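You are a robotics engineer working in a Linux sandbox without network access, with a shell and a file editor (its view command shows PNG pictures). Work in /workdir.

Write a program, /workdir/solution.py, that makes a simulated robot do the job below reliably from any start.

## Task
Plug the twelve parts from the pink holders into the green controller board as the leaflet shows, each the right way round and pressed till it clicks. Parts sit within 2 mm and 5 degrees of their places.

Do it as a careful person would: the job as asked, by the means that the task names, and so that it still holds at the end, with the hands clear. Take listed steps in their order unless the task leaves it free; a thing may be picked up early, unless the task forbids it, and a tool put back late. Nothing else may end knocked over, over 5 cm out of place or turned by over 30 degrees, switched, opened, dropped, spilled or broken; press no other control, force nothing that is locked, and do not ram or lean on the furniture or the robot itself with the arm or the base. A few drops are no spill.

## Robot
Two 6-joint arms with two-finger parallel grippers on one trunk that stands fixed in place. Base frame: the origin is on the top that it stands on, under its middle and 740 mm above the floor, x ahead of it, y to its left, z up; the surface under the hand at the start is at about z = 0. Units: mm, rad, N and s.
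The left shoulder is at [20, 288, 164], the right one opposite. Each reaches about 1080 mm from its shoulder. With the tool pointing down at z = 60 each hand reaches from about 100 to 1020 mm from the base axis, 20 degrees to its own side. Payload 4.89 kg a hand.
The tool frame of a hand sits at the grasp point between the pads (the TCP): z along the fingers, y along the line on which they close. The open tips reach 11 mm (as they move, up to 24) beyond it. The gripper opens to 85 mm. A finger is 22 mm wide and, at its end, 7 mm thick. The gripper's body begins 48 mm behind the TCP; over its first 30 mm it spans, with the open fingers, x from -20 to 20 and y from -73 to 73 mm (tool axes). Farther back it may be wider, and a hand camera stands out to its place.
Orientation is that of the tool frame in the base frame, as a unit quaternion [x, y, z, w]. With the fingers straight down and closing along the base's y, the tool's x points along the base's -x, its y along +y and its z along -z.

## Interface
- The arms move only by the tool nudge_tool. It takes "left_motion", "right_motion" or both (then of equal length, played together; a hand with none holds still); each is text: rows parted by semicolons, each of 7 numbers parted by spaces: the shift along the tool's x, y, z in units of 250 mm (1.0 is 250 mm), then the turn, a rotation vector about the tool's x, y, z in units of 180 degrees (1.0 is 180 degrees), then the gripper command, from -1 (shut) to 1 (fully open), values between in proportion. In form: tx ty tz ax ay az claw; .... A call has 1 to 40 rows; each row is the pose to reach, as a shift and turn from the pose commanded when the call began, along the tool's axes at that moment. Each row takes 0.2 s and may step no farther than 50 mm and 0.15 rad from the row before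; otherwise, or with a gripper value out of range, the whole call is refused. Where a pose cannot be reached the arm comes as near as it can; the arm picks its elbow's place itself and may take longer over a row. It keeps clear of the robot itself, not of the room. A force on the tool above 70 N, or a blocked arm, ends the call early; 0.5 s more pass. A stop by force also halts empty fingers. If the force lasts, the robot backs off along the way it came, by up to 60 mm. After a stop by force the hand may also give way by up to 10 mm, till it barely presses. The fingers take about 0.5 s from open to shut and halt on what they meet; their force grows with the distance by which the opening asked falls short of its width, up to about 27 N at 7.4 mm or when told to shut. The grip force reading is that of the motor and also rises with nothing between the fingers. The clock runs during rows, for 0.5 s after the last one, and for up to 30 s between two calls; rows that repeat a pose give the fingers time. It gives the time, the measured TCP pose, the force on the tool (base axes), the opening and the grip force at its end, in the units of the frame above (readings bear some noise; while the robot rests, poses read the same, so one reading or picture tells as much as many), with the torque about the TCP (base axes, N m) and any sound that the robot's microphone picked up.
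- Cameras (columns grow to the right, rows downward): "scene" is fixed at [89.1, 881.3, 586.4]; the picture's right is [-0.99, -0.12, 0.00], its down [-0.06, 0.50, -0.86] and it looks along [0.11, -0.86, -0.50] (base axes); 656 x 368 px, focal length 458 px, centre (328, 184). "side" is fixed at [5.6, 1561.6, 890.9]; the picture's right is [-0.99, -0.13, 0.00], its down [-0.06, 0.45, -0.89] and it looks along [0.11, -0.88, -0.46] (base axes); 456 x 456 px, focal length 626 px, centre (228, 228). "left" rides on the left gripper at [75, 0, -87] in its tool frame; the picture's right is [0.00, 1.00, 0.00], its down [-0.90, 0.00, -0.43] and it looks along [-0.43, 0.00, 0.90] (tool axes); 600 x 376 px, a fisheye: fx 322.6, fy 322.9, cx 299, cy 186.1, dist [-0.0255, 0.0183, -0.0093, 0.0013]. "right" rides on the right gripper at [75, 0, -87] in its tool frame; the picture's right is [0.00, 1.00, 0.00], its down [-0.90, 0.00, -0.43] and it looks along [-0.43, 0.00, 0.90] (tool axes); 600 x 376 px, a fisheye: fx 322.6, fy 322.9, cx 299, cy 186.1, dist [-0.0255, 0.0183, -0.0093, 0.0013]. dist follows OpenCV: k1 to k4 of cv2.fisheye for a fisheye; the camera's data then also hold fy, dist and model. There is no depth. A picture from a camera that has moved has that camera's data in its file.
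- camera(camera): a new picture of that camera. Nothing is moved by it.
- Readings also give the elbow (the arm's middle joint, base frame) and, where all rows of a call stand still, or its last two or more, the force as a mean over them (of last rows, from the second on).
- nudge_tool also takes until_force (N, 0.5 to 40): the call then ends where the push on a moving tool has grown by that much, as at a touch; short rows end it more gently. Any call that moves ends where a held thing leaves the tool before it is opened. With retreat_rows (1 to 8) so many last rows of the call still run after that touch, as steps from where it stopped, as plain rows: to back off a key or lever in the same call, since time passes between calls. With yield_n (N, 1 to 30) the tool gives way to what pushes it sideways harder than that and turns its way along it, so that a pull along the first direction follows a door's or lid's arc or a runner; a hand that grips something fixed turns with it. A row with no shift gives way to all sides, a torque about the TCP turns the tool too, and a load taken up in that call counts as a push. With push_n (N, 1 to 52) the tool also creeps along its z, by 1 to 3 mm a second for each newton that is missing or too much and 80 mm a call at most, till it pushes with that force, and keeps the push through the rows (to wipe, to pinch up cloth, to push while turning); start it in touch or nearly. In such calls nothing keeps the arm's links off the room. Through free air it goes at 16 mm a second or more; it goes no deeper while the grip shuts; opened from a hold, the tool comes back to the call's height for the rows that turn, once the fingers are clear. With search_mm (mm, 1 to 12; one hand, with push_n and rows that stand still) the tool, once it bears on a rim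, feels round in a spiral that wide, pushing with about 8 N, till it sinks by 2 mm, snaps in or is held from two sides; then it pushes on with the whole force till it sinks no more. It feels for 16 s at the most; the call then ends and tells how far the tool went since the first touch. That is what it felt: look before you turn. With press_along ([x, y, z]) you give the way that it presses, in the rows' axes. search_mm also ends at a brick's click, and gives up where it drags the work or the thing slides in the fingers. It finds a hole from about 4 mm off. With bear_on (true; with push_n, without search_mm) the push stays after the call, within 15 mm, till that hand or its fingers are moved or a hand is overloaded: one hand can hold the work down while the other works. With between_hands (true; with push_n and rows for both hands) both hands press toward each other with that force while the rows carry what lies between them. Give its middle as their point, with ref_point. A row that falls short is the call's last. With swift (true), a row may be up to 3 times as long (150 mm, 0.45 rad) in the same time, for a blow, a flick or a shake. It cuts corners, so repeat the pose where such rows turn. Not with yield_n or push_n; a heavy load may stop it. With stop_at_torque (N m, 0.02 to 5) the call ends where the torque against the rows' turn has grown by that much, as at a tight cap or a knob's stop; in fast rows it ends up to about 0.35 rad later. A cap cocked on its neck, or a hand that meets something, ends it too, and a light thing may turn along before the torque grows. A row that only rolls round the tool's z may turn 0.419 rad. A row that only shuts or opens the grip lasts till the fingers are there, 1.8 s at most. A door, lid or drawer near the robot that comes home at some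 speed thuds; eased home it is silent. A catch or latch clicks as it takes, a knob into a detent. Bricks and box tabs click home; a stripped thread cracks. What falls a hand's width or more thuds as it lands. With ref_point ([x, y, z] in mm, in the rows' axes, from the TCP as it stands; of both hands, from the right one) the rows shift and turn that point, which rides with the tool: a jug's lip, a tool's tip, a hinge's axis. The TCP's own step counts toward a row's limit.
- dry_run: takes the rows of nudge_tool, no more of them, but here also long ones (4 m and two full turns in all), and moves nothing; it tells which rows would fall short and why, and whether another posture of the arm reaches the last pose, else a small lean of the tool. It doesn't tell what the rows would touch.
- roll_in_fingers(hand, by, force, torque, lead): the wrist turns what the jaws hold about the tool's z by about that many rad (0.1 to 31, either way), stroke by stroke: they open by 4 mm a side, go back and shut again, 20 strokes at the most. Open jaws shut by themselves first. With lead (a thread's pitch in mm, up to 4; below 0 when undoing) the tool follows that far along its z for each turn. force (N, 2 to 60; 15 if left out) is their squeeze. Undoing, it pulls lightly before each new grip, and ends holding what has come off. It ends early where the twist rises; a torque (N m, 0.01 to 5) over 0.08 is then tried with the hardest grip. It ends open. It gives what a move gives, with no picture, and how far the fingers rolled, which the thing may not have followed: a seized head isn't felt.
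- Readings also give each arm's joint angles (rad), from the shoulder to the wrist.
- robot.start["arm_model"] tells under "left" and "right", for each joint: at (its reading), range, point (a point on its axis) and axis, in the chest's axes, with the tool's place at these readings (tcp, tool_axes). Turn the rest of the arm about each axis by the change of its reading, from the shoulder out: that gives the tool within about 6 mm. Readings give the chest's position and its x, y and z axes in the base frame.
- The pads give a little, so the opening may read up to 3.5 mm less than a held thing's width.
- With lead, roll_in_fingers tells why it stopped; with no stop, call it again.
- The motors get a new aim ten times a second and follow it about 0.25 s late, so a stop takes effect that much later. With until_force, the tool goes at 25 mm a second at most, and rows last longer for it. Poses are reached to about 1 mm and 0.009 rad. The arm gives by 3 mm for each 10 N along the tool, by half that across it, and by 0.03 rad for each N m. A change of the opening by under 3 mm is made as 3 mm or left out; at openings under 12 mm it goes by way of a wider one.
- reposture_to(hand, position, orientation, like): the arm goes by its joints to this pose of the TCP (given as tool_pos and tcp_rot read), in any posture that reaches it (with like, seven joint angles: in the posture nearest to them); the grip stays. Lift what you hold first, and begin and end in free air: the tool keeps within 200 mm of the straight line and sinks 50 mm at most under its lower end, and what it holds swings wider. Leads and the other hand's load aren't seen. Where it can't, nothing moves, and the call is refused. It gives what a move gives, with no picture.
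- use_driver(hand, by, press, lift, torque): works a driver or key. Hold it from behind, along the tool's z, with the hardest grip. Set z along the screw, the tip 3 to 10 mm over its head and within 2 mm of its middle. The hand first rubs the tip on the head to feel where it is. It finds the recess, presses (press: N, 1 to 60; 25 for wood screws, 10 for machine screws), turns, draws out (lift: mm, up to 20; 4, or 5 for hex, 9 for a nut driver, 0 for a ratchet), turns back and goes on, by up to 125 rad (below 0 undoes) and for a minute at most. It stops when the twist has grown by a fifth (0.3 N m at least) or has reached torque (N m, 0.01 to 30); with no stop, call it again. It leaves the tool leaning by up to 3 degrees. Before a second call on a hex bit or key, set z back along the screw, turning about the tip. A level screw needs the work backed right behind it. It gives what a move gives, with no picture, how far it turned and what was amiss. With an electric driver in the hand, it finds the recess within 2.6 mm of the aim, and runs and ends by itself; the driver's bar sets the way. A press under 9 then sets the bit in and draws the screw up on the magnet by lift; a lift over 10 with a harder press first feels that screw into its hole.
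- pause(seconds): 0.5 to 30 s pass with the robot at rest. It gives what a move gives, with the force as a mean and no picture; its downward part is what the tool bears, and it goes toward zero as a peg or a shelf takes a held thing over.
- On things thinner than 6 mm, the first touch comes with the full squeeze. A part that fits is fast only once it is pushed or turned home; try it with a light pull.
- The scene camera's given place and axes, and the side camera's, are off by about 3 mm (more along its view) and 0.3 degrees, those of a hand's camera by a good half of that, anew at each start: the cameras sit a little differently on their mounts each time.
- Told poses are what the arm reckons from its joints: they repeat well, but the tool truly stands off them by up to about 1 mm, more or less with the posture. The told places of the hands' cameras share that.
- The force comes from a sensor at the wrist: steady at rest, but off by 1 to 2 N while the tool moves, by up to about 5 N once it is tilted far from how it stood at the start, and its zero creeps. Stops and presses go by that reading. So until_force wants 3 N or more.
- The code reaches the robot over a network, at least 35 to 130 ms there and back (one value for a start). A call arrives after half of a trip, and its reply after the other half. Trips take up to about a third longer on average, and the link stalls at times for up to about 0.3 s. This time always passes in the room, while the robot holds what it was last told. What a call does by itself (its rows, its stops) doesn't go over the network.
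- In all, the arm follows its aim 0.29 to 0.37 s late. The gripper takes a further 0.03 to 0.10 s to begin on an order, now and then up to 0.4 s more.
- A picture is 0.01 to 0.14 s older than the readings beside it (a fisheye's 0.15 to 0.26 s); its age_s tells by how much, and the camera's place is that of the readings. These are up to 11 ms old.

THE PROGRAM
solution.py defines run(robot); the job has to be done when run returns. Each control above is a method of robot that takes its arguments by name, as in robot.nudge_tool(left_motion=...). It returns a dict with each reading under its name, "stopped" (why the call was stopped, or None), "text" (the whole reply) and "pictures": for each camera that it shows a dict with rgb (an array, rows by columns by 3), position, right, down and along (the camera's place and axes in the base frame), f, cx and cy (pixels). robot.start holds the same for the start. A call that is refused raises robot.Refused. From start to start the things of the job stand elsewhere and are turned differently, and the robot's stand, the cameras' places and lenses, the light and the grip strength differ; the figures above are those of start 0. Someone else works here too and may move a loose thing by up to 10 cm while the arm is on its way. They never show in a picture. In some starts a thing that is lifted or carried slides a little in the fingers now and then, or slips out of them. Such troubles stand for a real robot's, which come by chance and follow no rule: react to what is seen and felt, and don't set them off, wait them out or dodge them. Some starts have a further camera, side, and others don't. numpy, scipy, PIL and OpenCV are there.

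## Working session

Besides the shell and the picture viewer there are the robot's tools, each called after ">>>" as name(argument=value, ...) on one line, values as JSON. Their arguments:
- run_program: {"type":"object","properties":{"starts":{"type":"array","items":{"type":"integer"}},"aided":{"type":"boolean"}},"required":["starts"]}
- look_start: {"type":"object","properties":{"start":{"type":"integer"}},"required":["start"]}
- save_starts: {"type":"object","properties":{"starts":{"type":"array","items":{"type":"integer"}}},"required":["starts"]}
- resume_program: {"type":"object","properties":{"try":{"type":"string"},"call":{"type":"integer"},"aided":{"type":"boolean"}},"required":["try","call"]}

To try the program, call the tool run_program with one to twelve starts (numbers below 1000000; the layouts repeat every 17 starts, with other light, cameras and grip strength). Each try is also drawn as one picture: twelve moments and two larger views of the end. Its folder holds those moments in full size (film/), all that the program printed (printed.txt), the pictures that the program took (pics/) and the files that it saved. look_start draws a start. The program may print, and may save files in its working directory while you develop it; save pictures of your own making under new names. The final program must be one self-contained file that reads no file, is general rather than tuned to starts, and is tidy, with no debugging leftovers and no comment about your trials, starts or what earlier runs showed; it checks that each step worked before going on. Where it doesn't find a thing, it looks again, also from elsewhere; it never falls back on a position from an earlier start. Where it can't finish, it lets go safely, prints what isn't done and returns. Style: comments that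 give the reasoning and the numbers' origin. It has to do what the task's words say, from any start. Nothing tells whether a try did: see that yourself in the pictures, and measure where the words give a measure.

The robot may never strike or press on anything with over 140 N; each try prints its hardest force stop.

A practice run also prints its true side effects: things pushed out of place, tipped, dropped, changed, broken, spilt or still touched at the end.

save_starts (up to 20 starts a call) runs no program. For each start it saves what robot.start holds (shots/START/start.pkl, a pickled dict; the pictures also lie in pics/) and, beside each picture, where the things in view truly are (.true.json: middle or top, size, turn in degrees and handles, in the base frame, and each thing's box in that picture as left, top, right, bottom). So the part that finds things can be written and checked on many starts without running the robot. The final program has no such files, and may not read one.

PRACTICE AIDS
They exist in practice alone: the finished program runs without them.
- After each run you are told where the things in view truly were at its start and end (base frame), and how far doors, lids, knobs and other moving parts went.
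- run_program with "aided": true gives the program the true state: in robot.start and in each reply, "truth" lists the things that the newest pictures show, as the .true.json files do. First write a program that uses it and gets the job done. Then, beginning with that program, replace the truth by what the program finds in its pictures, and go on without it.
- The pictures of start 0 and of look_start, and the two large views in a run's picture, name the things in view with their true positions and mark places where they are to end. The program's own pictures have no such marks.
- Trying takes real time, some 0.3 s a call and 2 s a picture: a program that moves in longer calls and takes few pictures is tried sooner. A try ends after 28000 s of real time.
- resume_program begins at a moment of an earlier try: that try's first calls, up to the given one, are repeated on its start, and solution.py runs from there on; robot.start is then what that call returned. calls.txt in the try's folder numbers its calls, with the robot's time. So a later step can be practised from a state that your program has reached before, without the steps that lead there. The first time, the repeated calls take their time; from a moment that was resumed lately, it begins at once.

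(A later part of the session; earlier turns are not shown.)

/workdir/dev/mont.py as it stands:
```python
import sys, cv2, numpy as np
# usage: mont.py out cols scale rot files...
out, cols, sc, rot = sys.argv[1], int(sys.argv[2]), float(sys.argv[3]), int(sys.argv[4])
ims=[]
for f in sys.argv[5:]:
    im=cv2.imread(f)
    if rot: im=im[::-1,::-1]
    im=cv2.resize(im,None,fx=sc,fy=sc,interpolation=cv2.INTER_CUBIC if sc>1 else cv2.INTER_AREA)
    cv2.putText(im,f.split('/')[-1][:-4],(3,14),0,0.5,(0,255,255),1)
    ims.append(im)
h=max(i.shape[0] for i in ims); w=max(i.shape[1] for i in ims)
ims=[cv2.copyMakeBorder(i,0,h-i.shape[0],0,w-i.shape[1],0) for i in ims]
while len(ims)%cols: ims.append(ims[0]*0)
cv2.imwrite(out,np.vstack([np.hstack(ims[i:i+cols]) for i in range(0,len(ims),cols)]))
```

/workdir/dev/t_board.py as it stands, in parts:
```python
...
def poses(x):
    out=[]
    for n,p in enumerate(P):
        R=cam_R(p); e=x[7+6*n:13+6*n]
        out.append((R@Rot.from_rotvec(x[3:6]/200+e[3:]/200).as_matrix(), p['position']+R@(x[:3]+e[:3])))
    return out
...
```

View /workdir/v/a.png

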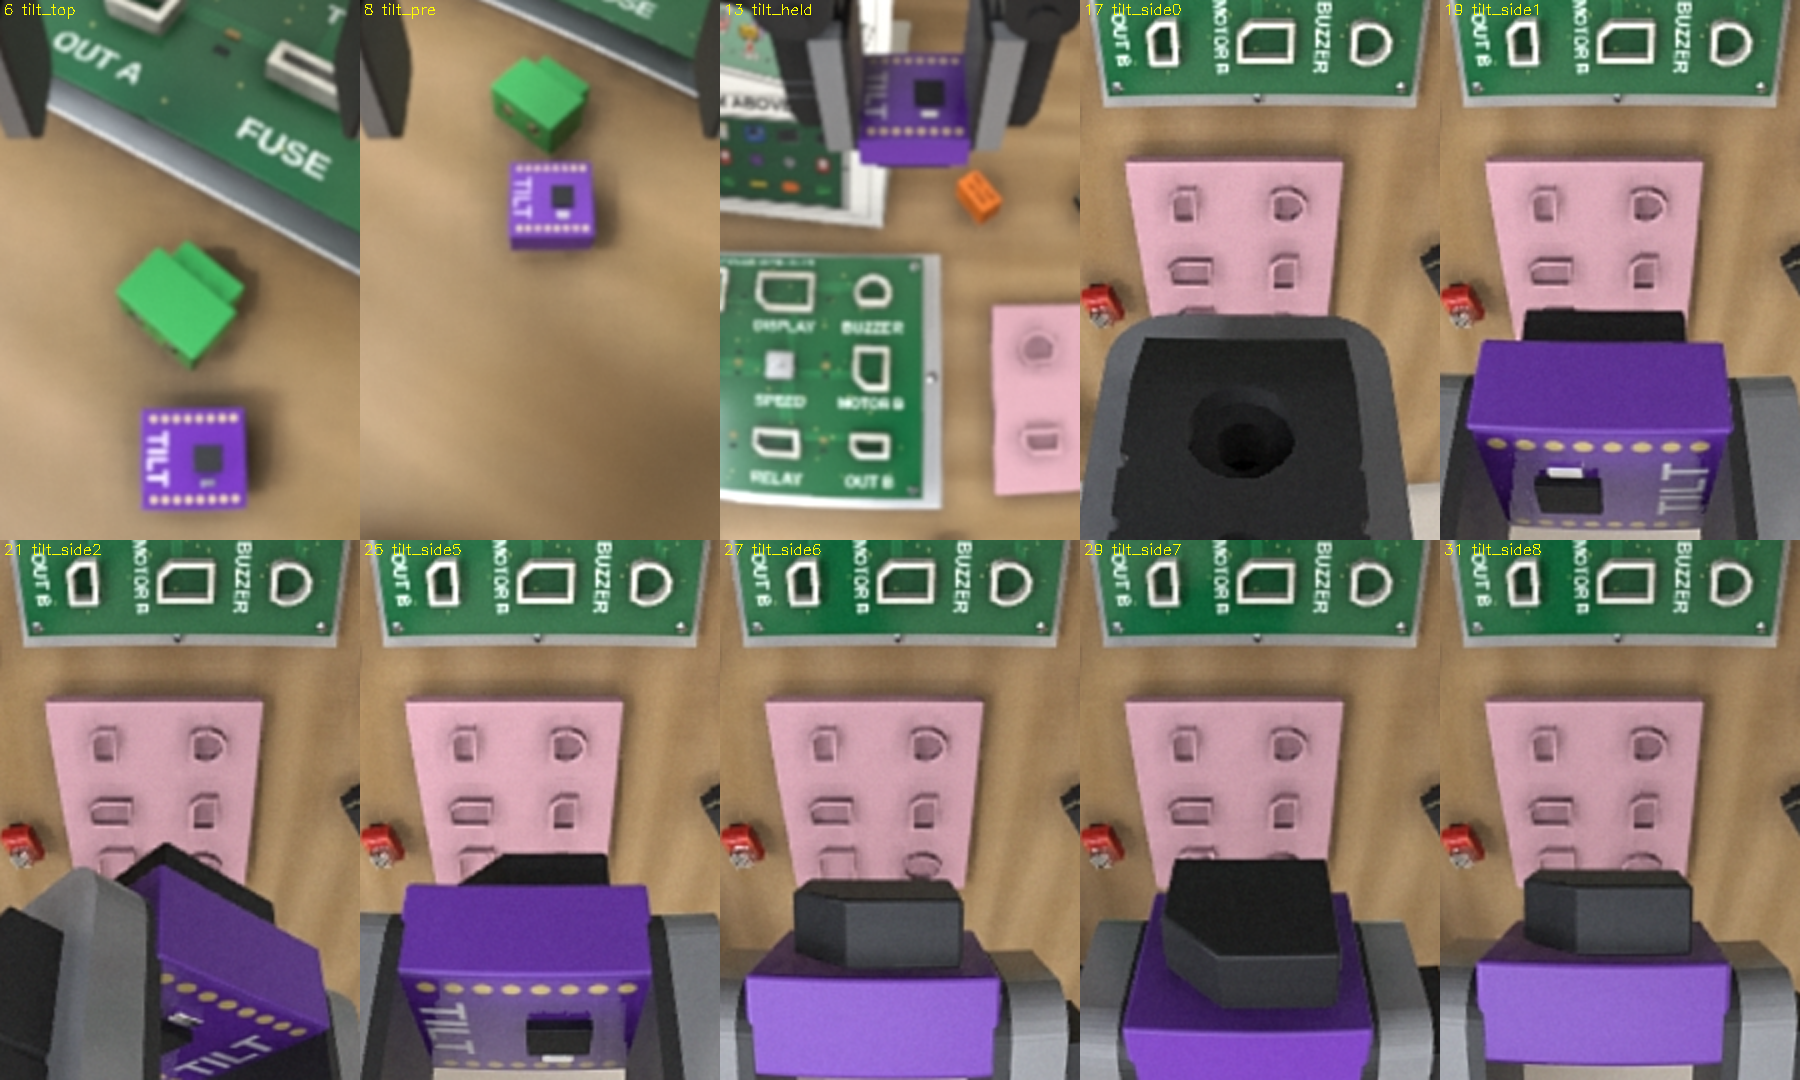

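```bash
cd /workdir; cat > dev/truth.py <<'EOF'
import json, glob, numpy as np
NAMES={'radio card':'radio','processor module':'cpu','display module':'display','buzzer':'buzzer','motor driver':'motor','tilt sensor':'tilt','speed knob':'knob','terminal block':'terminal','fuse':'fuse','relay':'relay'}
def things(S):
    out=[]
    for f in glob.glob(f'/workdir/shots/{S}/pics/*.true.json'):
        for t in json.load(open(f))['things']:
            if not any(t['name']==u['name'] and t.get('centre')==u.get('centre') for u in out): out.append(t)
    return out
def parts(S): return [t for t in things(S) if t['name'] in NAMES]
if __name__=='__main__':
  for S in range(17):
    P=parts(S); s=[]
    for t in P:
        c=np.array(t['centre']); r=min(np.hypot(c[0]-60,c[1]-420),np.hypot(c[0]-60,c[1]+420))
        if r<250 or t['tilt'] or t['foot_top_z'][0]>1 or np.hypot(*c[:2])<150: s.append(f"{NAMES[t['name']]}({c[0]:.0f},{c[1]:.0f}) r{r:.0f} t{t['tilt']} z{t['foot_top_z'][0]:.0f}")
    print(S,len(P),'; '.join(s))
    print('    ',[(t['name'][:10],t['centre'][:2],t['yaw']) for t in things(S) if 'older' in t['name'] or 'controller' in t['name']])
EOF
python dev/truth.py; python dev/mont.py v/a.png 4 1 0 shots/{0,2,6,11,14,16,3,7}/pics/000_side.png 2>&1 | tail -1; ls shots/*/pics/000_side.png
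```

```text
0 10 display(209,-319) r180 t0 z10; buzzer(215,-405) r156 t0 z0; motor(269,373) r214 t90 z0; terminal(145,23) r406 t0 z0; relay(130,-201) r230 t0 z10
     [('controller', [525.0, 47.0], -96.0), ('module hol', [245.0, 260.0], -90.0)]
1 12 radio(260,50) r421 t12 z-1; display(261,-235) r273 t18 z-1; buzzer(145,-76) r354 t91 z-4; motor(365,65) r468 t63 z-3; tilt(111,-45) r378 t0 z0; terminal(145,217) r220 t0 z0; fuse(181,311) r163 t0 z0; relay(201,-394) r143 t0 z0
     [('controller', [543.0, -160.0], -96.0), ('module hol', [295.0, 160.0], -90.0)]
2 12 radio(328,-335) r281 t90 z0; cpu(105,-196) r228 t0 z0; buzzer(97,-783) r365 t91 z-4; motor(177,-282) r181 t0 z0; tilt(57,-272) r148 t0 z0; knob(190,-615) r234 t0 z0; terminal(173,-495) r136 t0 z0; relay(250,-713) r349 t0 z10; terminal(339,-635) r352 t90 z0
     [('module hol', [295.0, -740.0], -90.0)]
3 12 radio(162,241) r206 t0 z0; buzzer(304,-332) r259 t0 z10; knob(115,-89) r336 t0 z0; terminal(273,-236) r281 t90 z0
     [('controller', [581.0, -5.0], -100.0), ('module hol', [295.0, 160.0], -90.0), ('module hol', [278.0, -351.0], -93.0)]
4 12 tilt(259,290) r238 t0 z0; knob(75,-128) r292 t0 z0; motor(237,-463) r182 t0 z0; fuse(340,272) r317 t90 z0; terminal(174,-365) r127 t0 z0
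     [('controller', [571.0, -189.0], -99.0)]
5 11 radio(259,400) r200 t90 z0; buzzer(400,-198) r406 t91 z-4; motor(383,-274) r354 t90 z0; terminal(182,312) r163 t0 z10; fuse(300,348) r251 t0 z10
     [('controller', [584.0, 32.0], -97.0), ('module hol', [291.0, -233.0], -92.0)]
6 12 radio(223,89) r369 t0 z10; display(138,-561) r161 t0 z0; buzzer(261,-562) r246 t0 z0; motor(118,210) r218 t0 z0; relay(133,-202) r230 t0 z0; terminal(86,-287) r136 t0 z0
     [('controller', [576.0, -150.0], -90.0), ('module hol', [282.0, 68.0], -88.0), ('module hol', [295.0, -440.0], -90.0)]
7 12 radio(240,298) r217 t0 z0; display(349,-241) r340 t63 z-3; buzzer(197,-240) r226 t91 z-4; motor(152,216) r224 t0 z0; terminal(171,291) r170 t0 z0; relay(397,-425) r337 t90 z0
     [('controller', [581.0, -22.0], -87.0), ('module hol', [295.0, -340.0], -90.0)]
8 12 radio(289,99) r394 t14 z-1; cpu(168,342) r133 t0 z0; buzzer(144,-120) r312 t91 z-4; motor(47,114) r306 t0 z0; tilt(57,210) r210 t0 z0; motor(243,-231) r263 t0 z10; fuse(134,-38) r389 t0 z0; terminal(321,-203) r339 t90 z0
     [('controller', [516.0, -85.0], -88.0), ('module hol', [245.0, -290.0], -90.0), ('module hol', [245.0, 210.0], -90.0)]
9 12 radio(301,103) r398 t52 z-4; display(266,-457) r209 t0 z0; motor(131,18) r408 t0 z0; fuse(63,195) r225 t0 z0; relay(71,-302) r119 t0 z0; terminal(115,-71) r353 t0 z0
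     [('controller', [523.0, -6.0], -100.0), ('module hol', [245.0, -290.0], -90.0)]
10 12 radio(368,169) r397 t90 z0; cpu(98,96) r326 t0 z0; motor(230,183) r292 t0 z10; knob(145,-264) r178 t0 z0; motor(200,-276) r201 t0 z0; terminal(195,41) r402 t90 z0
     [('controller', [532.0, 118.0], -96.0), ('module hol', [295.0, -240.0], -90.0), ('module hol', [288.0, 264.0], -95.0)]
11 12 radio(189,292) r182 t0 z10; cpu(220,207) r266 t11 z-1; buzzer(274,-334) r231 t0 z0; tilt(80,263) r158 t0 z0; knob(130,-285) r152 t0 z0; relay(215,-318) r186 t0 z0; terminal(152,27) r404 t90 z0
     [('controller', [540.0, 15.0], -82.0), ('module hol', [245.0, -190.0], -90.0)]
12 12 radio(143,290) r154 t0 z0; buzzer(194,-2) r439 t91 z-2; tilt(171,374) r120 t0 z0; knob(285,-201) r314 t0 z10; fuse(201,92) r357 t90 z0; relay(275,-282) r255 t0 z10; terminal(146,-264) r178 t0 z0
     [('controller', [586.0, 83.0], -85.0)]
13 12 display(247,-351) r199 t0 z10; buzzer(264,-437) r205 t0 z0; motor(248,352) r200 t0 z0; knob(90,-229) r193 t0 z0; terminal(71,129) r291 t0 z0
     [('controller', [538.0, 31.0], -100.0)]
14 12 cpu(74,231) r190 t0 z0; buzzer(195,-284) r192 t180 z0; motor(335,-233) r333 t63 z-3; knob(241,-374) r187 t0 z10; motor(231,-484) r183 t0 z0; terminal(436,-17) r551 t180 z0
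     [('controller', [570.0, -167.0], -89.0), ('module hol', [295.0, -340.0], -90.0), ('module hol', [295.0, 160.0], -90.0)]
15 12 radio(255,390) r197 t0 z0; cpu(118,67) r358 t0 z0; buzzer(349,-270) r326 t0 z10; relay(445,-243) r424 t90 z0; terminal(173,-245) r208 t0 z0
     [('controller', [588.0, 87.0], -86.0), ('module hol', [295.0, 260.0], -90.0), ('module hol', [343.0, -230.0], -96.0)]
16 12 cpu(319,106) r407 t28 z-2; buzzer(439,-277) r405 t91 z-4; motor(169,307) r157 t0 z0; knob(427,-121) r473 t90 z-4; motor(279,-352) r229 t0 z10; terminal(250,131) r346 t0 z10; fuse(265,345) r218 t0 z0; terminal(140,-190) r244 t0 z0
     [('controller', [563.0, -5.0], -94.0), ('module hol', [285.0, -331.0], -86.0)]
shots/0/pics/000_side.png
shots/1/pics/000_side.png
shots/10/pics/000_side.png
shots/11/pics/000_side.png
shots/12/pics/000_side.png
shots/13/pics/000_side.png
shots/14/pics/000_side.png
shots/15/pics/000_side.png
shots/16/pics/000_side.png
shots/17/pics/000_side.png
shots/18/pics/000_side.png
shots/19/pics/000_side.png
shots/2/pics/000_side.png
shots/3/pics/000_side.png
shots/34/pics/000_side.png
shots/36/pics/000_side.png
shots/4/pics/000_side.png
shots/5/pics/000_side.png
shots/6/pics/000_side.png
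shots/7/pics/000_side.png
shots/8/pics/000_side.png
shots/9/pics/000_side.png
```

View /workdir/v/a.png

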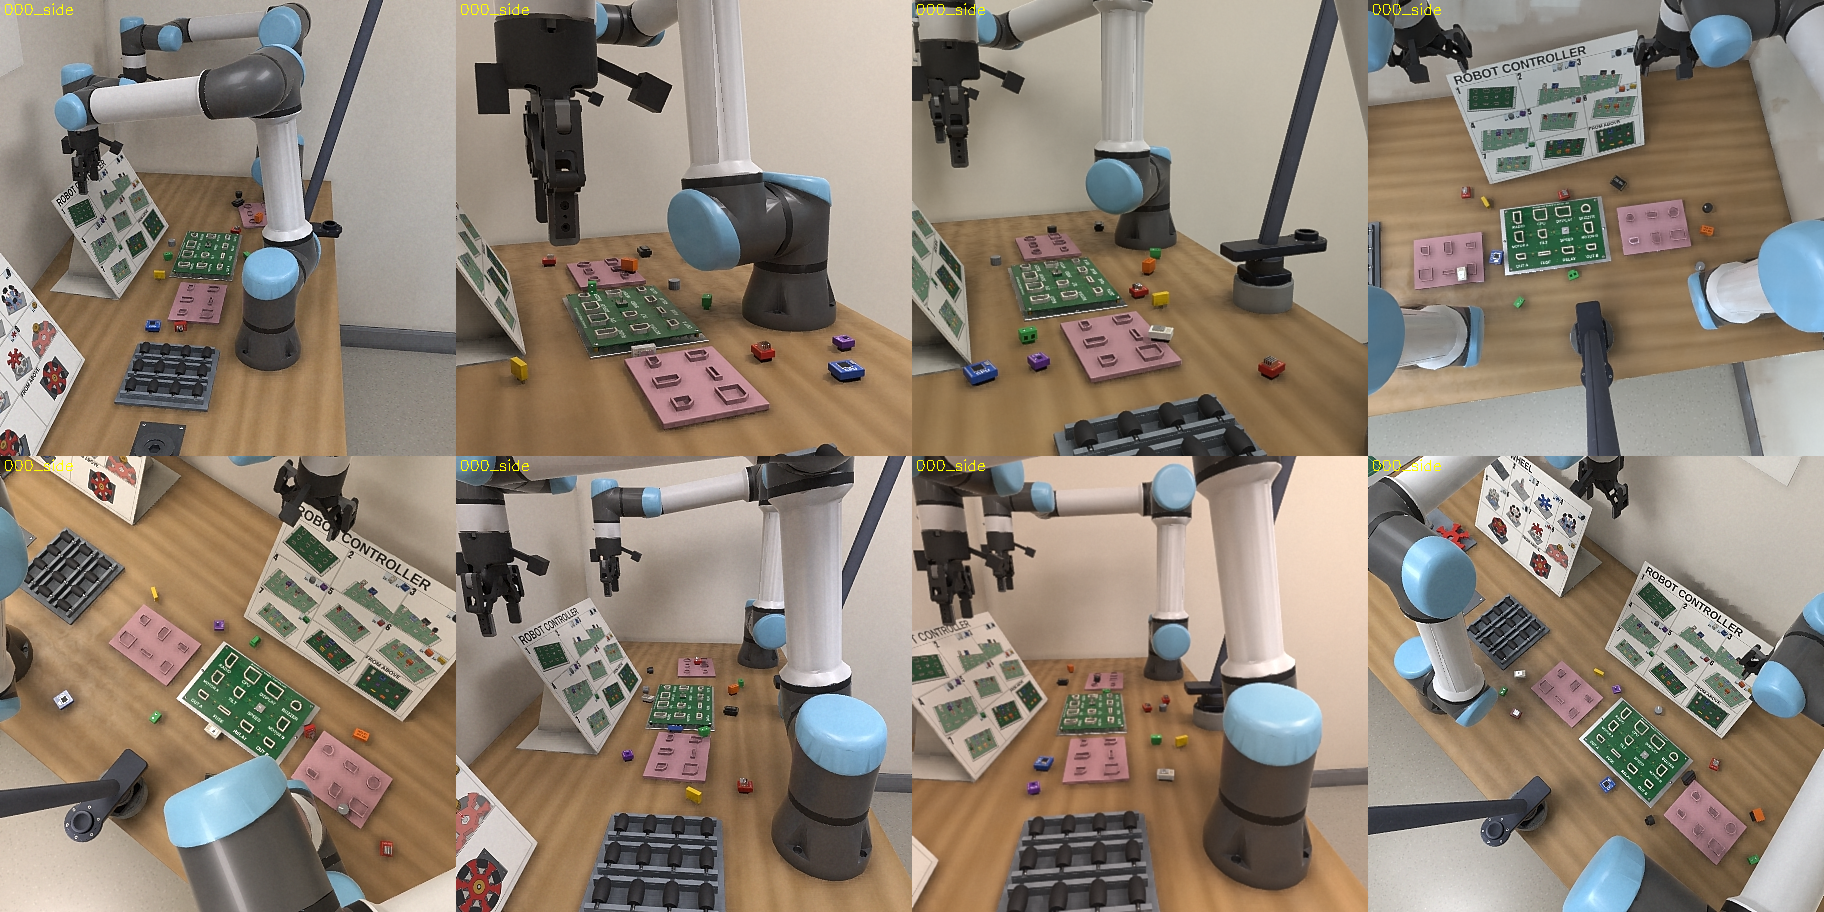

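```bash
cd /workdir; python - <<'EOF'
import pickle
d=pickle.load(open('shots/2/start.pkl','rb'))
print(d.keys()); print(d['text'][:1500]); print(d['arm_model']['left'])
print({k:v for k,v in d['pictures']['left'].items() if k!='rgb'})
EOF
```

```text
dict_keys(['stopped', 'text', 'time_s', 'left_tool_pos', 'left_tcp_rot', 'left_force', 'left_wrist_torque', 'left_finger_gap', 'left_grasp_force', 'left_joint angles', 'left_elbow', 'right_tool_pos', 'right_tcp_rot', 'right_force', 'right_wrist_torque', 'right_finger_gap', 'right_grasp_force', 'right_joint angles', 'right_elbow', 'chest position', 'chest axes', 'head pan, tilt', 'pictures', 'arm_model'])
time_s: 0.0
left_tool_pos: [465.5, -93.1, 247.4]
left_tcp_rot: [0.0, 1.0, -0.001, 0.0]
left_force: [0.0, 0.0, 0.0]
left_wrist_torque: [0.0, 0.0, 0.0]
left_finger_gap: 85.3
left_grasp_force: 0.0
left_joint angles: [0.696, 0.372, 0.0, 1.381, 1.754, 1.571, 0.696]
left_elbow: [173.9, 315.9, 560.1]
right_tool_pos: [351.1, -890.8, 247.8]
right_tcp_rot: [0.0, 1.0, 0.0, 0.0]
right_force: [0.0, 0.0, 0.0]
right_wrist_torque: [0.0, 0.0, 0.0]
right_finger_gap: 85.3
right_grasp_force: 0.0
right_joint angles: [-1.262, 0.134, 0.0, 1.682, 1.815, 1.571, -1.262]
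right_elbow: [84.1, -472.1, 585.0]
chest position: [0.2, 0.1, 164.0]
chest axes: [[1.0, 0.0004, 0.0], [-0.0004, 1.0, 0.0], [0.0, 0.0, 1.0]]
head pan, tilt: [-1.162, 0.997]
{'at': [0.69551, 0.37158, 0.0, 1.38056, 1.75336, 1.5701, 0.69569], 'range': [[-2.96706, 2.96706], [-1.65806, 1.95477], [0.0, 0.0], [0.03491, 2.86234], [-1.15192, 4.76475], [-2.96706, 2.96706], [-3.05433, 3.05433]], 'point': [[60.0, 420.0, 0.0], [-28.4, 314.1, 0.0], [-28.4, 314.1, 0.0], [174.0, 315.7, 396.0], [470.0, 68.6, 325.3], [388.6, -28.9, 325.3], [465.4, -93.1, 225.4]], 'axis': [[0.0, 0.0, -1.0], [0.6408, 0.7677, 0.0], [0.0, 0.0, 0.0], [0.6408, 0.7677, 0.0], [-0.6408, -0.7677, 0.0], [0.7677, -0.6408, 0.0011], [-0.0004, 0.0013, 1.0]], 'slides': [False, False, False, False, False, False, False], 'tcp': [465.5, -93.2, 83.4], 'tool_axes': [[-1.0, -0.0002, -0.0004], [-0.0002, 1.0, -0.0013], [0.0004, -0.0013, -1.0]]}
{'position': array([390.8, -92.6, 334.3]), 'right': array([-3.2e-03,  1.0e+00, -5.0e-04]), 'down': array([0.9026, 0.0031, 0.4304]), 'along': array([ 4.304e-01,  9.000e-04, -9.026e-01]), 'f': 322.6, 'cx': 299.0, 'cy': 186.1, 'fy': 322.9, 'dist': array([-0.0255,  0.0183, -0.0093,  0.0013]), 'model': 'fisheye', 'age_s': 0.208}
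```

```bash
mkdir -p /workdir/src; cd /workdir; cat > src/a_geometry.py <<'EOF'
"""Plugs twelve parts into the controller board in the leaflet's order.

Lengths are in mm. A pose is a 4 x 4 matrix in the robot's base frame unless its name says otherwise.
"""
import itertools

import cv2
import numpy as np
from scipy import ndimage
from scipy.spatial.transform import Rotation


# ---------------------------------------------------------------- poses and pictures

def pose(rotation=np.eye(3), position=(0, 0, 0)):
    rotation, position = np.asarray(rotation, float), np.asarray(position, float)
    out = np.zeros(np.broadcast_shapes(rotation.shape[:-2], position.shape[:-1]) + (4, 4))
    out[..., :3, :3], out[..., :3, 3], out[..., 3, 3] = rotation, position, 1
    return out


def turn(axis, angle):
    """Rotation matrices about the axis 'x', 'y' or 'z' (rad)."""
    angle = np.asarray(angle, float)
    i, j, k = {'x': (1, 2, 0), 'y': (2, 0, 1), 'z': (0, 1, 2)}[axis]
    out = np.zeros(angle.shape + (3, 3))
    out[..., i, i] = out[..., j, j] = np.cos(angle)
    out[..., j, i], out[..., i, j], out[..., k, k] = np.sin(angle), -np.sin(angle), 1
    return out


def place(poses, points):
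    """The points (n x 3) of a frame in the frame's parent; poses may be a stack."""
    return points @ poses[..., :3, :3].swapaxes(-1, -2) + poses[..., None, :3, 3]


def shifted(poses, by):
    out = np.array(poses)
    out[..., :3, 3] += by
    return out


def nudged(start, step):
    """The pose shifted by step[:3] and turned by step[3:], both in its own axes."""
    return start @ pose(Rotation.from_rotvec(step[3:]).as_matrix(), step[:3])


def offset(start, end):
    """The step with which nudged() leads from start to end."""
    between = inverse(start) @ end
    return np.concatenate([between[..., :3, 3], Rotation.from_matrix(between[..., :3, :3]).as_rotvec()], -1)


def unit(vectors):
    return vectors / (length(vectors)[..., None] + 1e-12)


def length(vectors):
    return np.linalg.norm(vectors, axis=-1)


def wrap(angle, about=0.0):
    return (angle - about + np.pi) % (2 * np.pi) - np.pi + about


inverse = np.linalg.inv
rad = np.radians
UP = np.array([0.0, 0.0, 1.0])
DOWN = np.diag([-1.0, 1.0, -1.0])      # fingers straight down, closing along y


def sample(image, pixels):
    """Bilinear values of a float picture at pixels (... x 2)."""
    flat = pixels.reshape(-1, 2).astype(np.float32)
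    rows = np.zeros((-(-len(flat) // 1024) * 1024 or 1024, 2), np.float32)      # remap wants a 2-D map
    rows[:len(flat)] = flat
    values = cv2.remap(image, rows.reshape(-1, 1024, 2), None, cv2.INTER_LINEAR, borderMode=cv2.BORDER_REPLICATE)
    return values.reshape((-1,) + image.shape[2:])[:len(flat)].reshape(pixels.shape[:-1] + image.shape[2:])


class View:
    """A picture with its camera; `clear` marks the pixels that the robot itself doesn't cover."""

    def __init__(self, picture, mount=None):
        self.rgb = picture['rgb'].astype(np.float32)
        axes = np.array([picture['right'], picture['down'], picture['along']], float).T
        self.told = pose(Rotation.from_matrix(axes).as_matrix(), picture['position'])
        self.mount = np.zeros(6) if mount is None else mount      # shared by all views of one camera
        self.focal = np.array([picture['f'], picture.get('fy', picture['f'])])
        self.centre = np.array([picture['cx'], picture['cy']])
        self.dist = picture.get('dist')
        self.clear = np.ones(self.rgb.shape[:2], np.uint8)

    @property
    def pose(self):
        return nudged(self.told, self.mount)

    @property
    def eye(self):
        return self.pose[:3, 3]

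    def lens(self, points):
        """Pixels of points given in the camera's frame."""
        if self.dist is None:
            return self.focal * points[..., :2] / np.maximum(points[..., 2:], 1e-3) + self.centre
        radius = np.hypot(points[..., 0], points[..., 1]) + 1e-9
        angle = np.minimum(np.arctan2(radius, points[..., 2]), 1.5)
        bent = angle * np.polyval(np.r_[self.dist[::-1], 1], angle * angle)
        return self.focal * points[..., :2] * (bent / radius)[..., None] + self.centre

    def project(self, points):
        camera = self.pose
        return self.lens((points - camera[:3, 3]) @ camera[:3, :3])

    def rays(self, pixels):
        """Unit directions of pixels in the base frame."""
        flat = (pixels - self.centre) / self.focal
        if self.dist is None:
            local = unit(np.concatenate([flat, np.ones_like(flat[..., :1])], -1))
        else:
            bent = angle = length(flat)[..., None]
            for _ in range(3):
                angle = bent / np.polyval(np.r_[self.dist[::-1], 1], angle * angle)
            local = np.concatenate([unit(flat) * np.sin(angle), np.cos(angle)], -1)
        return local @ self.pose[:3, :3].T

    def shows(self, pixels):
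        height, width = self.clear.shape
        column, row = np.rint(pixels[..., 0]).astype(int), np.rint(pixels[..., 1]).astype(int)
        inside = (column > 0) & (column < width - 1) & (row > 0) & (row < height - 1)
        return inside & (self.clear[row.clip(0, height - 1), column.clip(0, width - 1)] > 0)

    def cover(self, points, margin=0):
        """Marks the convex hull of the points as hidden."""
        hull = cv2.convexHull(np.rint(self.project(points)).astype(np.int32))
        cv2.fillConvexPoly(self.clear, hull, 0)
        if margin:
            cv2.polylines(self.clear, [hull], True, 0, 2 * margin)
EOF
cat > src/b_body.py <<'EOF'


# ---------------------------------------------------------------- the robot's body

SIDES = {'left': 1, 'right': -1}
# From arm_model: where the arms stand, their link lengths, and the offsets of the wrist.
SHOULDER = np.array([60.0, 420.0, 164.0])
UPPER_ARM, FOREARM, WRIST_ASIDE, WRIST_AHEAD, WRIST_TO_TCP = 425.0, 392.0, 134.0, 100.0, 242.0
# The joints' ranges, narrowed to keep off the straight elbow and the straight wrist, where rows of
# tool poses no longer determine the joints.
JOINT_RANGE = np.array([[-2.9, 2.9], [-1.6, 1.9], [0.3, 2.8], [-1.1, 4.7], [0.4, 2.74], [-3.0, 3.0]])
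CAMERA = pose(turn('y', rad(-25.5)) @ turn('z', rad(90)), (75, 0, -87))      # in the tool frame


def arm_frames(side, joints):
    """The tool's poses, and the arm's shoulder, elbow, forearm end and sideways direction."""
    q = np.moveaxis(np.asarray(joints, float), -1, 0)
    heading = turn('z', -side * q[0])
    ahead, inward = heading[..., 0], -side * heading[..., 1]

    def link(reach, angle):
        return reach * (ahead * np.sin(angle)[..., None] + UP * np.cos(angle)[..., None])

    pitch = q[1] + q[2] - q[3]
    shoulder = SHOULDER * (1, side, 1) + 0 * ahead
    elbow = shoulder + link(UPPER_ARM, q[1])
    end = elbow + link(FOREARM, q[1] + q[2])
    wrist = end + WRIST_ASIDE * inward + link(WRIST_AHEAD, pitch + np.pi / 2)
    axes = heading @ turn('y', pitch) @ turn('x', side * (q[4] - np.pi / 2)) @ turn('z', side * q[5]) @ DOWN
    return pose(axes, wrist + WRIST_TO_TCP * axes[..., 2]), shoulder, elbow, end, inward


def tool_at(side, joints):
    return arm_frames(side, joints)[0]


def joints_for(side, tools):
    """Joint angles for tool poses in the posture that the arms start in; NaN where out of reach."""
    wrist = tools[..., :3, 3] - WRIST_TO_TCP * tools[..., :3, 2] - SHOULDER * (1, side, 1)
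    radius = np.hypot(wrist[..., 0], wrist[..., 1])
    with np.errstate(invalid='ignore', divide='ignore'):
        heading = np.arctan2(wrist[..., 1], wrist[..., 0]) + side * np.arcsin(WRIST_ASIDE / radius)
        m = turn('z', -heading) @ tools[..., :3, :3] @ DOWN
        pitch = np.arctan2(m[..., 0, 2], m[..., 2, 2])
        x = np.sqrt(radius ** 2 - WRIST_ASIDE ** 2) - WRIST_AHEAD * np.cos(pitch)
        z = wrist[..., 2] + WRIST_AHEAD * np.sin(pitch)
        elbow = np.arccos((x * x + z * z - UPPER_ARM ** 2 - FOREARM ** 2) / (2 * UPPER_ARM * FOREARM))
        lift = np.arctan2(x, z) - np.arctan2(FOREARM * np.sin(elbow), UPPER_ARM + FOREARM * np.cos(elbow))
        return np.stack([wrap(-side * heading), lift, elbow, wrap(lift + elbow - pitch, 1.8),
                         np.pi / 2 - side * np.arcsin(m[..., 1, 2].clip(-1, 1)),
                         side * np.arctan2(m[..., 1, 0], m[..., 1, 1])], -1)


# Balls that cover the hand (tool frame: x, y, z, radius): body, finger links, camera, and the box opposite it.
HAND_BALLS = np.array([[0, 0, -150, 44], [0, 0, -118, 44], [0, 0, -82, 42], [0, 48, -72, 27], [0, -48, -72, 27],
                       [0, 28, -35, 26], [0, -28, -35, 26], [0, 0, 2, 22],
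                       [80, 0, -99, 24], [52, 0, -118, 16], [-48, 0, -120, 28]], float)
# Balls per link and their radius: column, shoulder, upper arm, elbow, forearm, three wrist links.
LINK_BALLS = ((4, 66), (4, 62), (9, 53), (4, 58), (10, 41), (5, 42), (4, 42), (3, 42))
BALL_RADII = np.concatenate([np.full(count, radius) for count, radius in LINK_BALLS] + [HAND_BALLS[:, 3]])
BALL_LINKS = np.concatenate([np.full(count, i) for i, (count, _) in enumerate(LINK_BALLS)] + [[8] * len(HAND_BALLS)])
# Links that can meet within one arm: wrist and hand against column to elbow, and the hand against the forearm.
OWN_PAIRS = np.nonzero((BALL_LINKS[:, None] >= 5) & (BALL_LINKS <= 2) | (BALL_LINKS[:, None] == 8) & (BALL_LINKS == 4))
# The pole between the arms: foot, bracket and the shaft that leans back.
POLE_BALLS = np.array([[-10, 0, 20, 58], [-10, 0, 65, 52], [30, 0, 95, 34], [-50, 0, 95, 34]]
                      + [[-10 - 0.36 * z, 0, 100 + z, 34] for z in range(0, 900, 35)], float)


def arm_balls(side, joints):
    tool, shoulder, elbow, end, inward = arm_frames(side, joints)
    along = tool[..., :3, 2]
    wrist = tool[..., :3, 3] - WRIST_TO_TCP * along
    links = ((shoulder - 140 * UP, shoulder + 20 * UP), (shoulder + 45 * inward, shoulder + 158 * inward),
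             (0.9 * shoulder + 0.1 * elbow + 138 * inward, 0.1 * shoulder + 0.9 * elbow + 138 * inward),
             (elbow + 27 * inward, elbow + 150 * inward), (0.9 * elbow + 0.1 * end + 7 * inward, end + 7 * inward),
             (end - 13 * inward, end + 127 * inward), (1.1 * (end + WRIST_ASIDE * inward) - 0.1 * wrist, wrist),
             (wrist - 20 * along, wrist + 60 * along))
    balls = [np.linspace(a, b, count, axis=-2) for (a, b), (count, _) in zip(links, LINK_BALLS)]
    return np.concatenate(balls + [place(tool, HAND_BALLS[:, :3])], -2)


def tip_reach(gap):
    """How far the fingertips stand beyond the TCP: they swing on links 57 mm long (11 mm open, 24.5 shut)."""
    return np.sqrt(57.1 ** 2 - (gap / 2 - 4.9) ** 2) - 32.4


def finger_blocks(gap):
    """Corners of convex blocks that cover the fingers and their links, in the tool frame."""
    tip, half = tip_reach(gap), gap / 2
    outlines = ((11, [(half, tip), (half + 7.5, tip), (half + 14, tip - 34), (half, tip - 38)]),
                (14, [(half + 1, tip - 38), (half + 14, tip - 33), (half + 32, tip - 47), (half + 32, tip - 58),
                      (half + 1, tip - 52)]),
                (20, [(half + 1, tip - 42), (half + 32, tip - 52), (70, -70), (70, -95), (5, -80)]))
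    return [np.array([(x, sign * y, z) for x in (-width, width) for y, z in outline], float)
            for sign in (-1, 1) for width, outline in outlines]


def hand_points(gap):
    """Points on the hand's surface, 4 mm apart on the fingertips and coarser further back."""
    tip, half = tip_reach(gap), gap / 2
    points = [(x, sign * (half + out), tip - back) for sign in (-1, 1) for x in np.linspace(-11, 11, 7)
              for out, back in ((0, 0), (3.7, 0), (7.5, 0))]
    points += [(x, sign * (half + out), tip - back) for sign in (-1, 1) for x in (-11, 0, 11)
               for back in (4, 9, 15, 22, 29, 36) for out in (0, 7.5 + 0.19 * back)]
    points += [(x, sign * (half + out), tip - back) for sign in (-1, 1) for x in (-17, 0, 17)
               for out, back in ((2, 45), (22, 41), (32, 48), (16, 58), (32, 60))]
    points += [(x, y, z) for x in (-20, 20) for y in np.linspace(-70, 70, 9) for z in (-55, -75, -92)]
    points += [(38 * np.cos(a), 38 * np.sin(a), z) for a in np.arange(12) * np.pi / 6 for z in (-72, -100, -130)]
    points += [(x, y, z) for y in (-15, 0, 15) for x, z in ((62, -90), (88, -79), (98, -103), (-64, -98), (-64, -140))]
    return np.array(points, float)
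EOF
cat > dev/lib.py <<'EOF'
import glob, pickle, sys, time, os, re
for _f in sorted(glob.glob('/workdir/src/[a-y]_*.py')):
    exec(compile(open(_f).read(), _f, 'exec'))
np.set_printoptions(precision=2, suppress=True, linewidth=200)
sys.path.insert(0, '/workdir/dev')
def show(name, ims, cols=None, scale=1):
    ims=[cv2.resize(np.clip(i,0,255).astype(np.uint8),None,fx=scale,fy=scale,interpolation=cv2.INTER_CUBIC if scale>1 else cv2.INTER_AREA) if scale!=1 else np.clip(i,0,255).astype(np.uint8) for i in ims]
    ims=[np.dstack([i]*3) if i.ndim==2 else i for i in ims]
    cols=cols or len(ims)
    h=max(i.shape[0] for i in ims); w=max(i.shape[1] for i in ims)
    ims=[cv2.copyMakeBorder(i,0,h-i.shape[0],0,w-i.shape[1],0) for i in ims]
    while len(ims)%cols: ims.append(ims[0]*0)
    cv2.imwrite('/workdir/v/'+name+'.png',np.vstack([np.hstack(ims[i:i+cols]) for i in range(0,len(ims),cols)])[:,:,::-1])
EOF
cat > dev/t1.py <<'EOF'
exec(open('/workdir/dev/lib.py').read())
ims=[]
for S,c,box in ((2,'side',(0,0,456,456)),(6,'side',(0,0,456,456)),(14,'side',(0,0,456,456)),(3,'side',(0,0,456,456))):
    d=pickle.load(open(f'shots/{S}/start.pkl','rb')); v=View(d['pictures'][c]); im=cv2.resize(v.rgb,None,fx=2,fy=2)
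    for h,s in SIDES.items():
        q=np.delete(d[h+'_joint angles'],2); T=tool_at(s,q)
        print(T[:3,3],d[h+'_tool_pos'],joints_for(s,T)-q, offset(T@CAMERA,View(d['pictures'][h]).told))
        for B,Rr in ((arm_balls(s,q),BALL_RADII),(POLE_BALLS[:,:3],POLE_BALLS[:,3])):
          for b,r in zip(B,Rr):
            z=(b-v.eye)@v.pose[:3,2]
            if z>100: cv2.circle(im,tuple((v.project(b)*2).astype(int)),int(2*r*v.focal[0]/z),(255,0,0),1)
        for p in v.project(place(T,hand_points(85))): cv2.circle(im,tuple((p*2).astype(int)),1,(0,255,0),-1)
    ims.append(im)
show('a',ims,2)
EOF
python dev/t1.py
```

```text
[465.44 -93.28 247.  ] [465.5, -93.1, 247.4] [-0. -0.  0.  0.  0.  0.] [ 0.64  0.55 -0.14  0.    0.   -0.  ]
[ 350.76 -890.71  247.93] [351.1, -890.8, 247.8] [ 0.  0. -0. -0.  0.  0.] [-0.01  1.67 -0.02 -0.    0.   -0.  ]
[471.13 -61.59 265.16] [471.1, -61.7, 265.7] [ 0. -0.  0.  0.  0.  0.] [ 0.45  0.45  0.07 -0.   -0.    0.  ]
[ 503.59 -628.38  246.36] [504.3, -628.2, 247.5] [ 0. -0.  0.  0.  0.  0.] [ 0.03  2.55 -0.86 -0.   -0.    0.  ]
[561.12 -24.5  314.23] [561.0, -24.5, 313.5] [ 0.  0.  0. -0.  0.  0.] [ 0.63  0.02  0.48  0.   -0.   -0.  ]
[ 466.77 -504.56  315.95] [466.9, -504.1, 316.1] [0. 0. 0. 0. 0. 0.] [ 0.65  1.36 -0.57 -0.    0.   -0.  ]
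[551.79  96.06 297.43] [552.0, 96.4, 296.8] [-0.  0.  0.  0.  0. -0.] [ 1.15 -0.68  0.43  0.    0.    0.  ]
[ 563.63 -308.09  325.71] [563.8, -307.7, 325.9] [-0.  0. -0.  0.  0.  0.] [ 1.28  0.35 -0.82  0.    0.   -0.  ]
```

View /workdir/v/a.png

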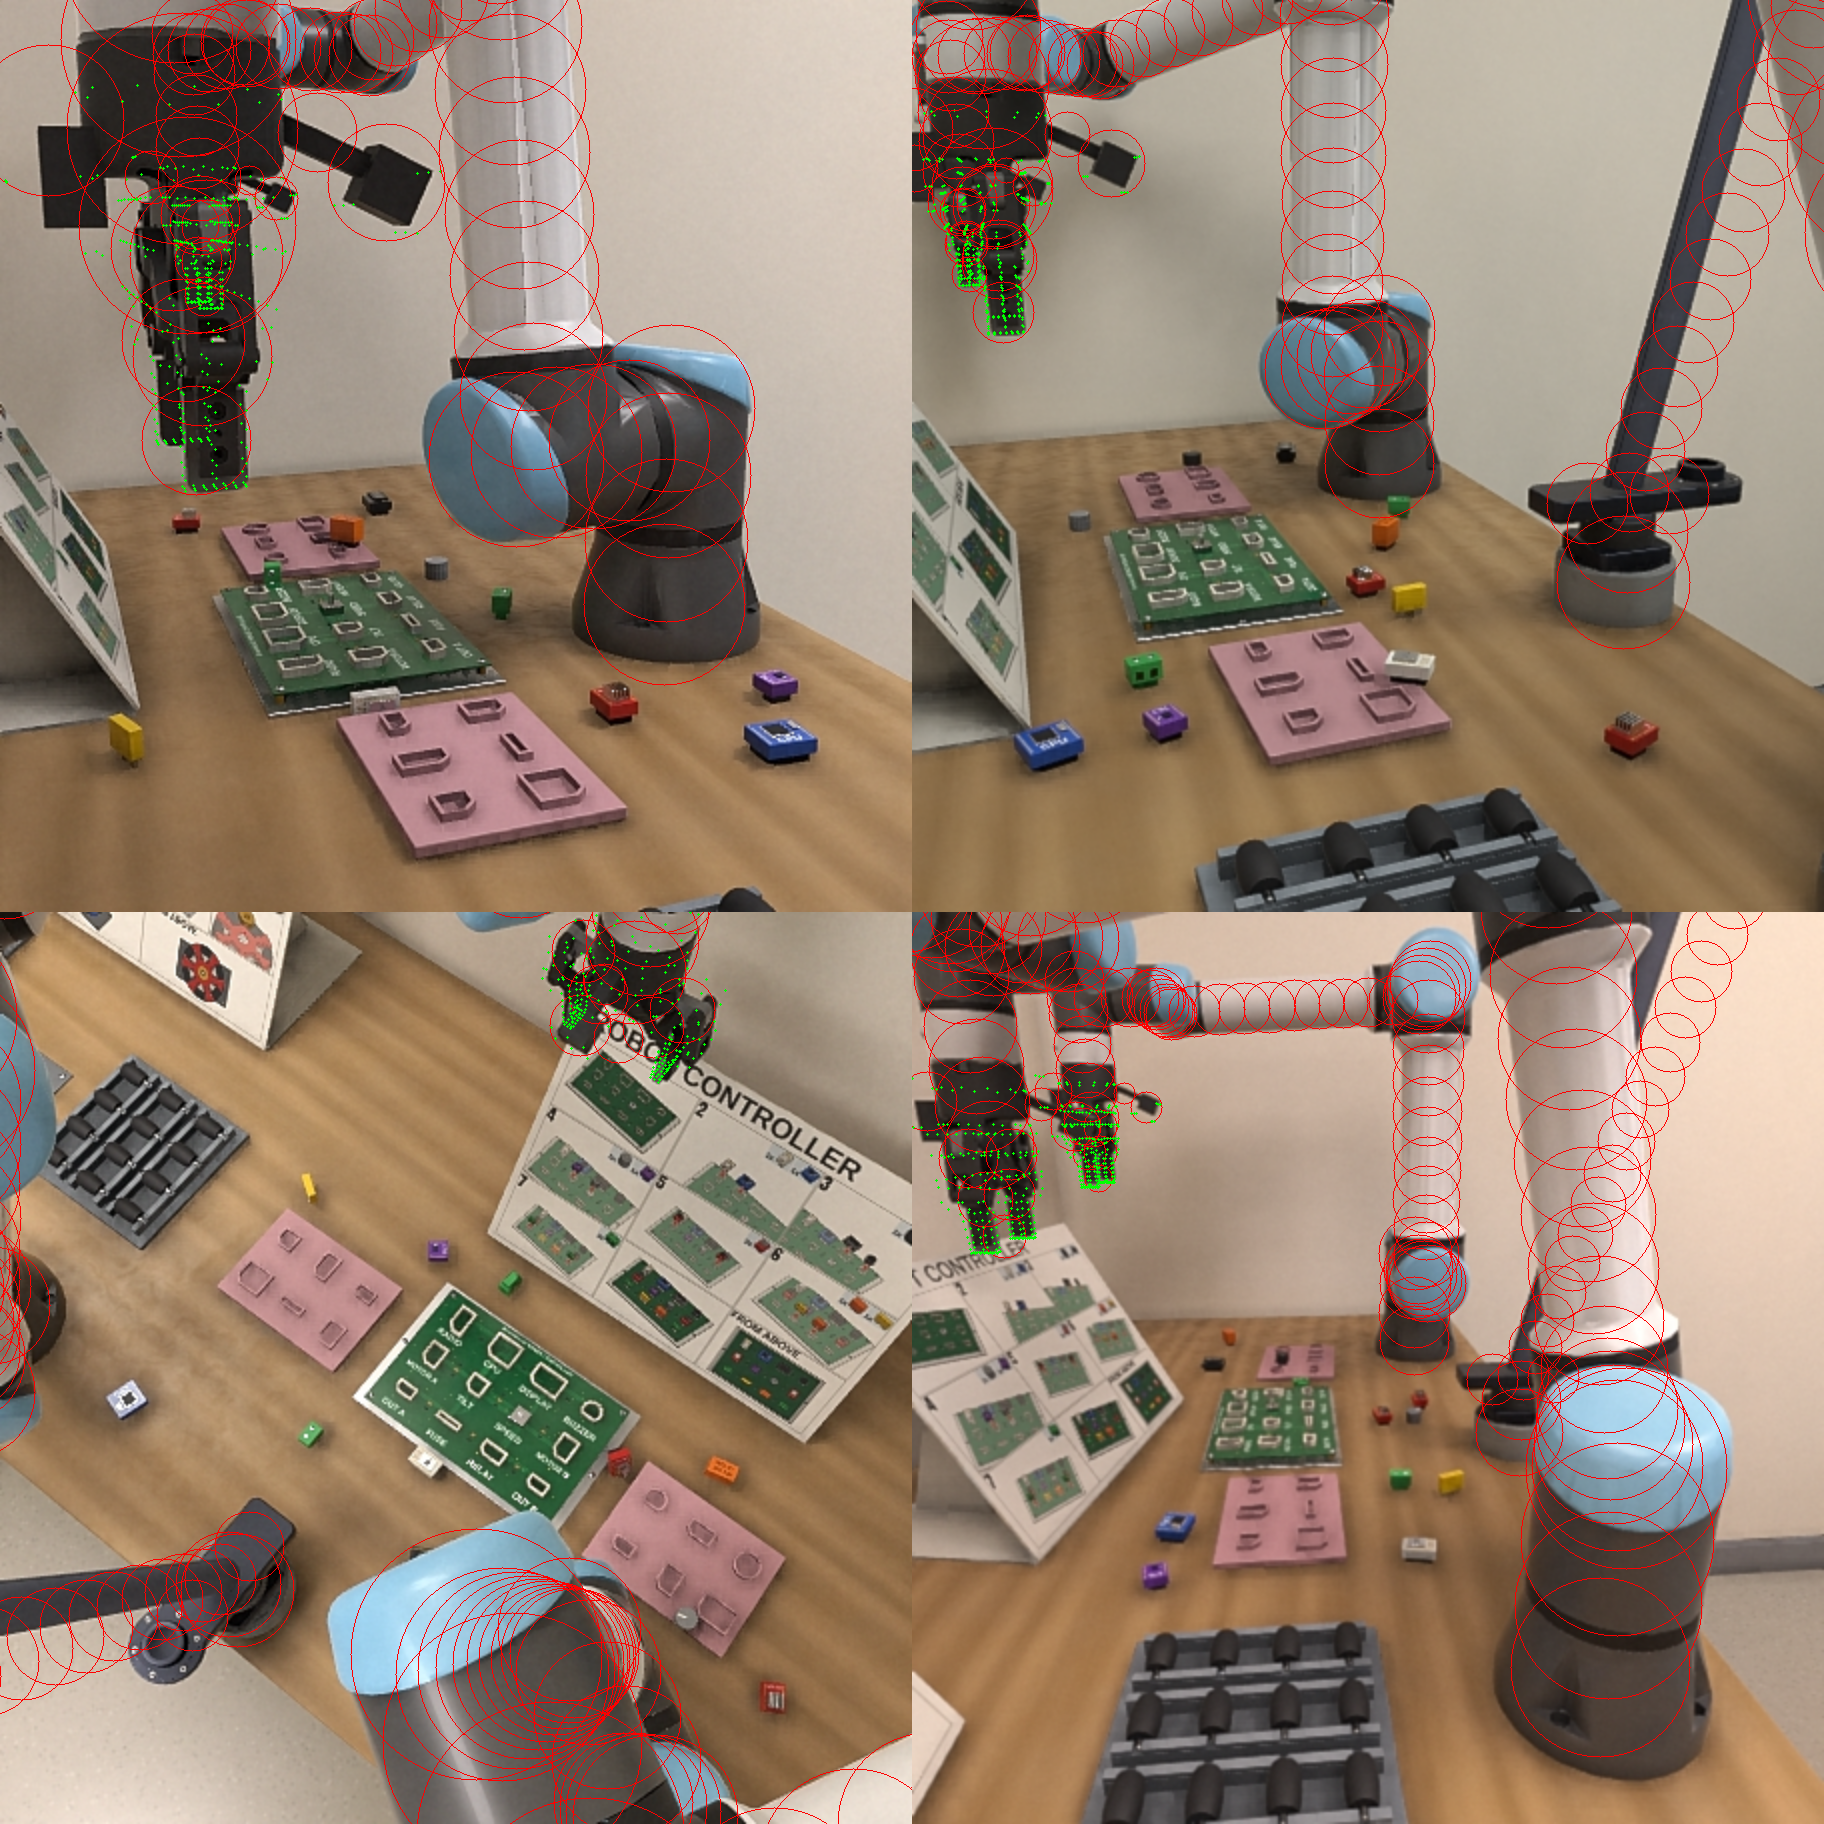

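```bash
cd /workdir; cat > dev/t1.py <<'EOF'
exec(open('/workdir/dev/lib.py').read())
ims=[]
for S in list(range(20))+[34,36]:
  d=pickle.load(open(f'shots/{S}/start.pkl','rb'))
  for c in ('side','scene'):
    if c not in d['pictures']: continue
    v=View(d['pictures'][c])
    for h,s in SIDES.items():
        q=np.delete(d[h+'_joint angles'],2); T=tool_at(s,q)
        ctr=place(T,np.array([[0,0,-80.]]))[0]; z=(ctr-v.eye)@v.pose[:3,2]; p=v.project(ctr)
        if z<100 or not v.shows(p): continue
        sc=v.focal[0]/z
        if sc<0.6: continue
        k=1.3/sc
        M=np.array([[k,0,150-k*p[0]],[0,k,150-k*p[1]]]); im=cv2.warpAffine(v.rgb,M,(300,300),flags=cv2.INTER_CUBIC)
        im=255*(im.clip(0,255)/255)**0.6
        for x in (-40,-60):
          for zz in (-60,-100):
            cv2.circle(im,tuple(((v.project(place(T,np.array([[x,0,zz]])))[0]-p)*k+150).astype(int)),2,(255,0,0),-1)
        cv2.putText(im,f'{S} {c} {h}',(3,14),0,.5,(255,0,0)); ims.append(im)
show('a',ims[:18],6)
EOF
python dev/t1.py
```

```text
(no output)
```

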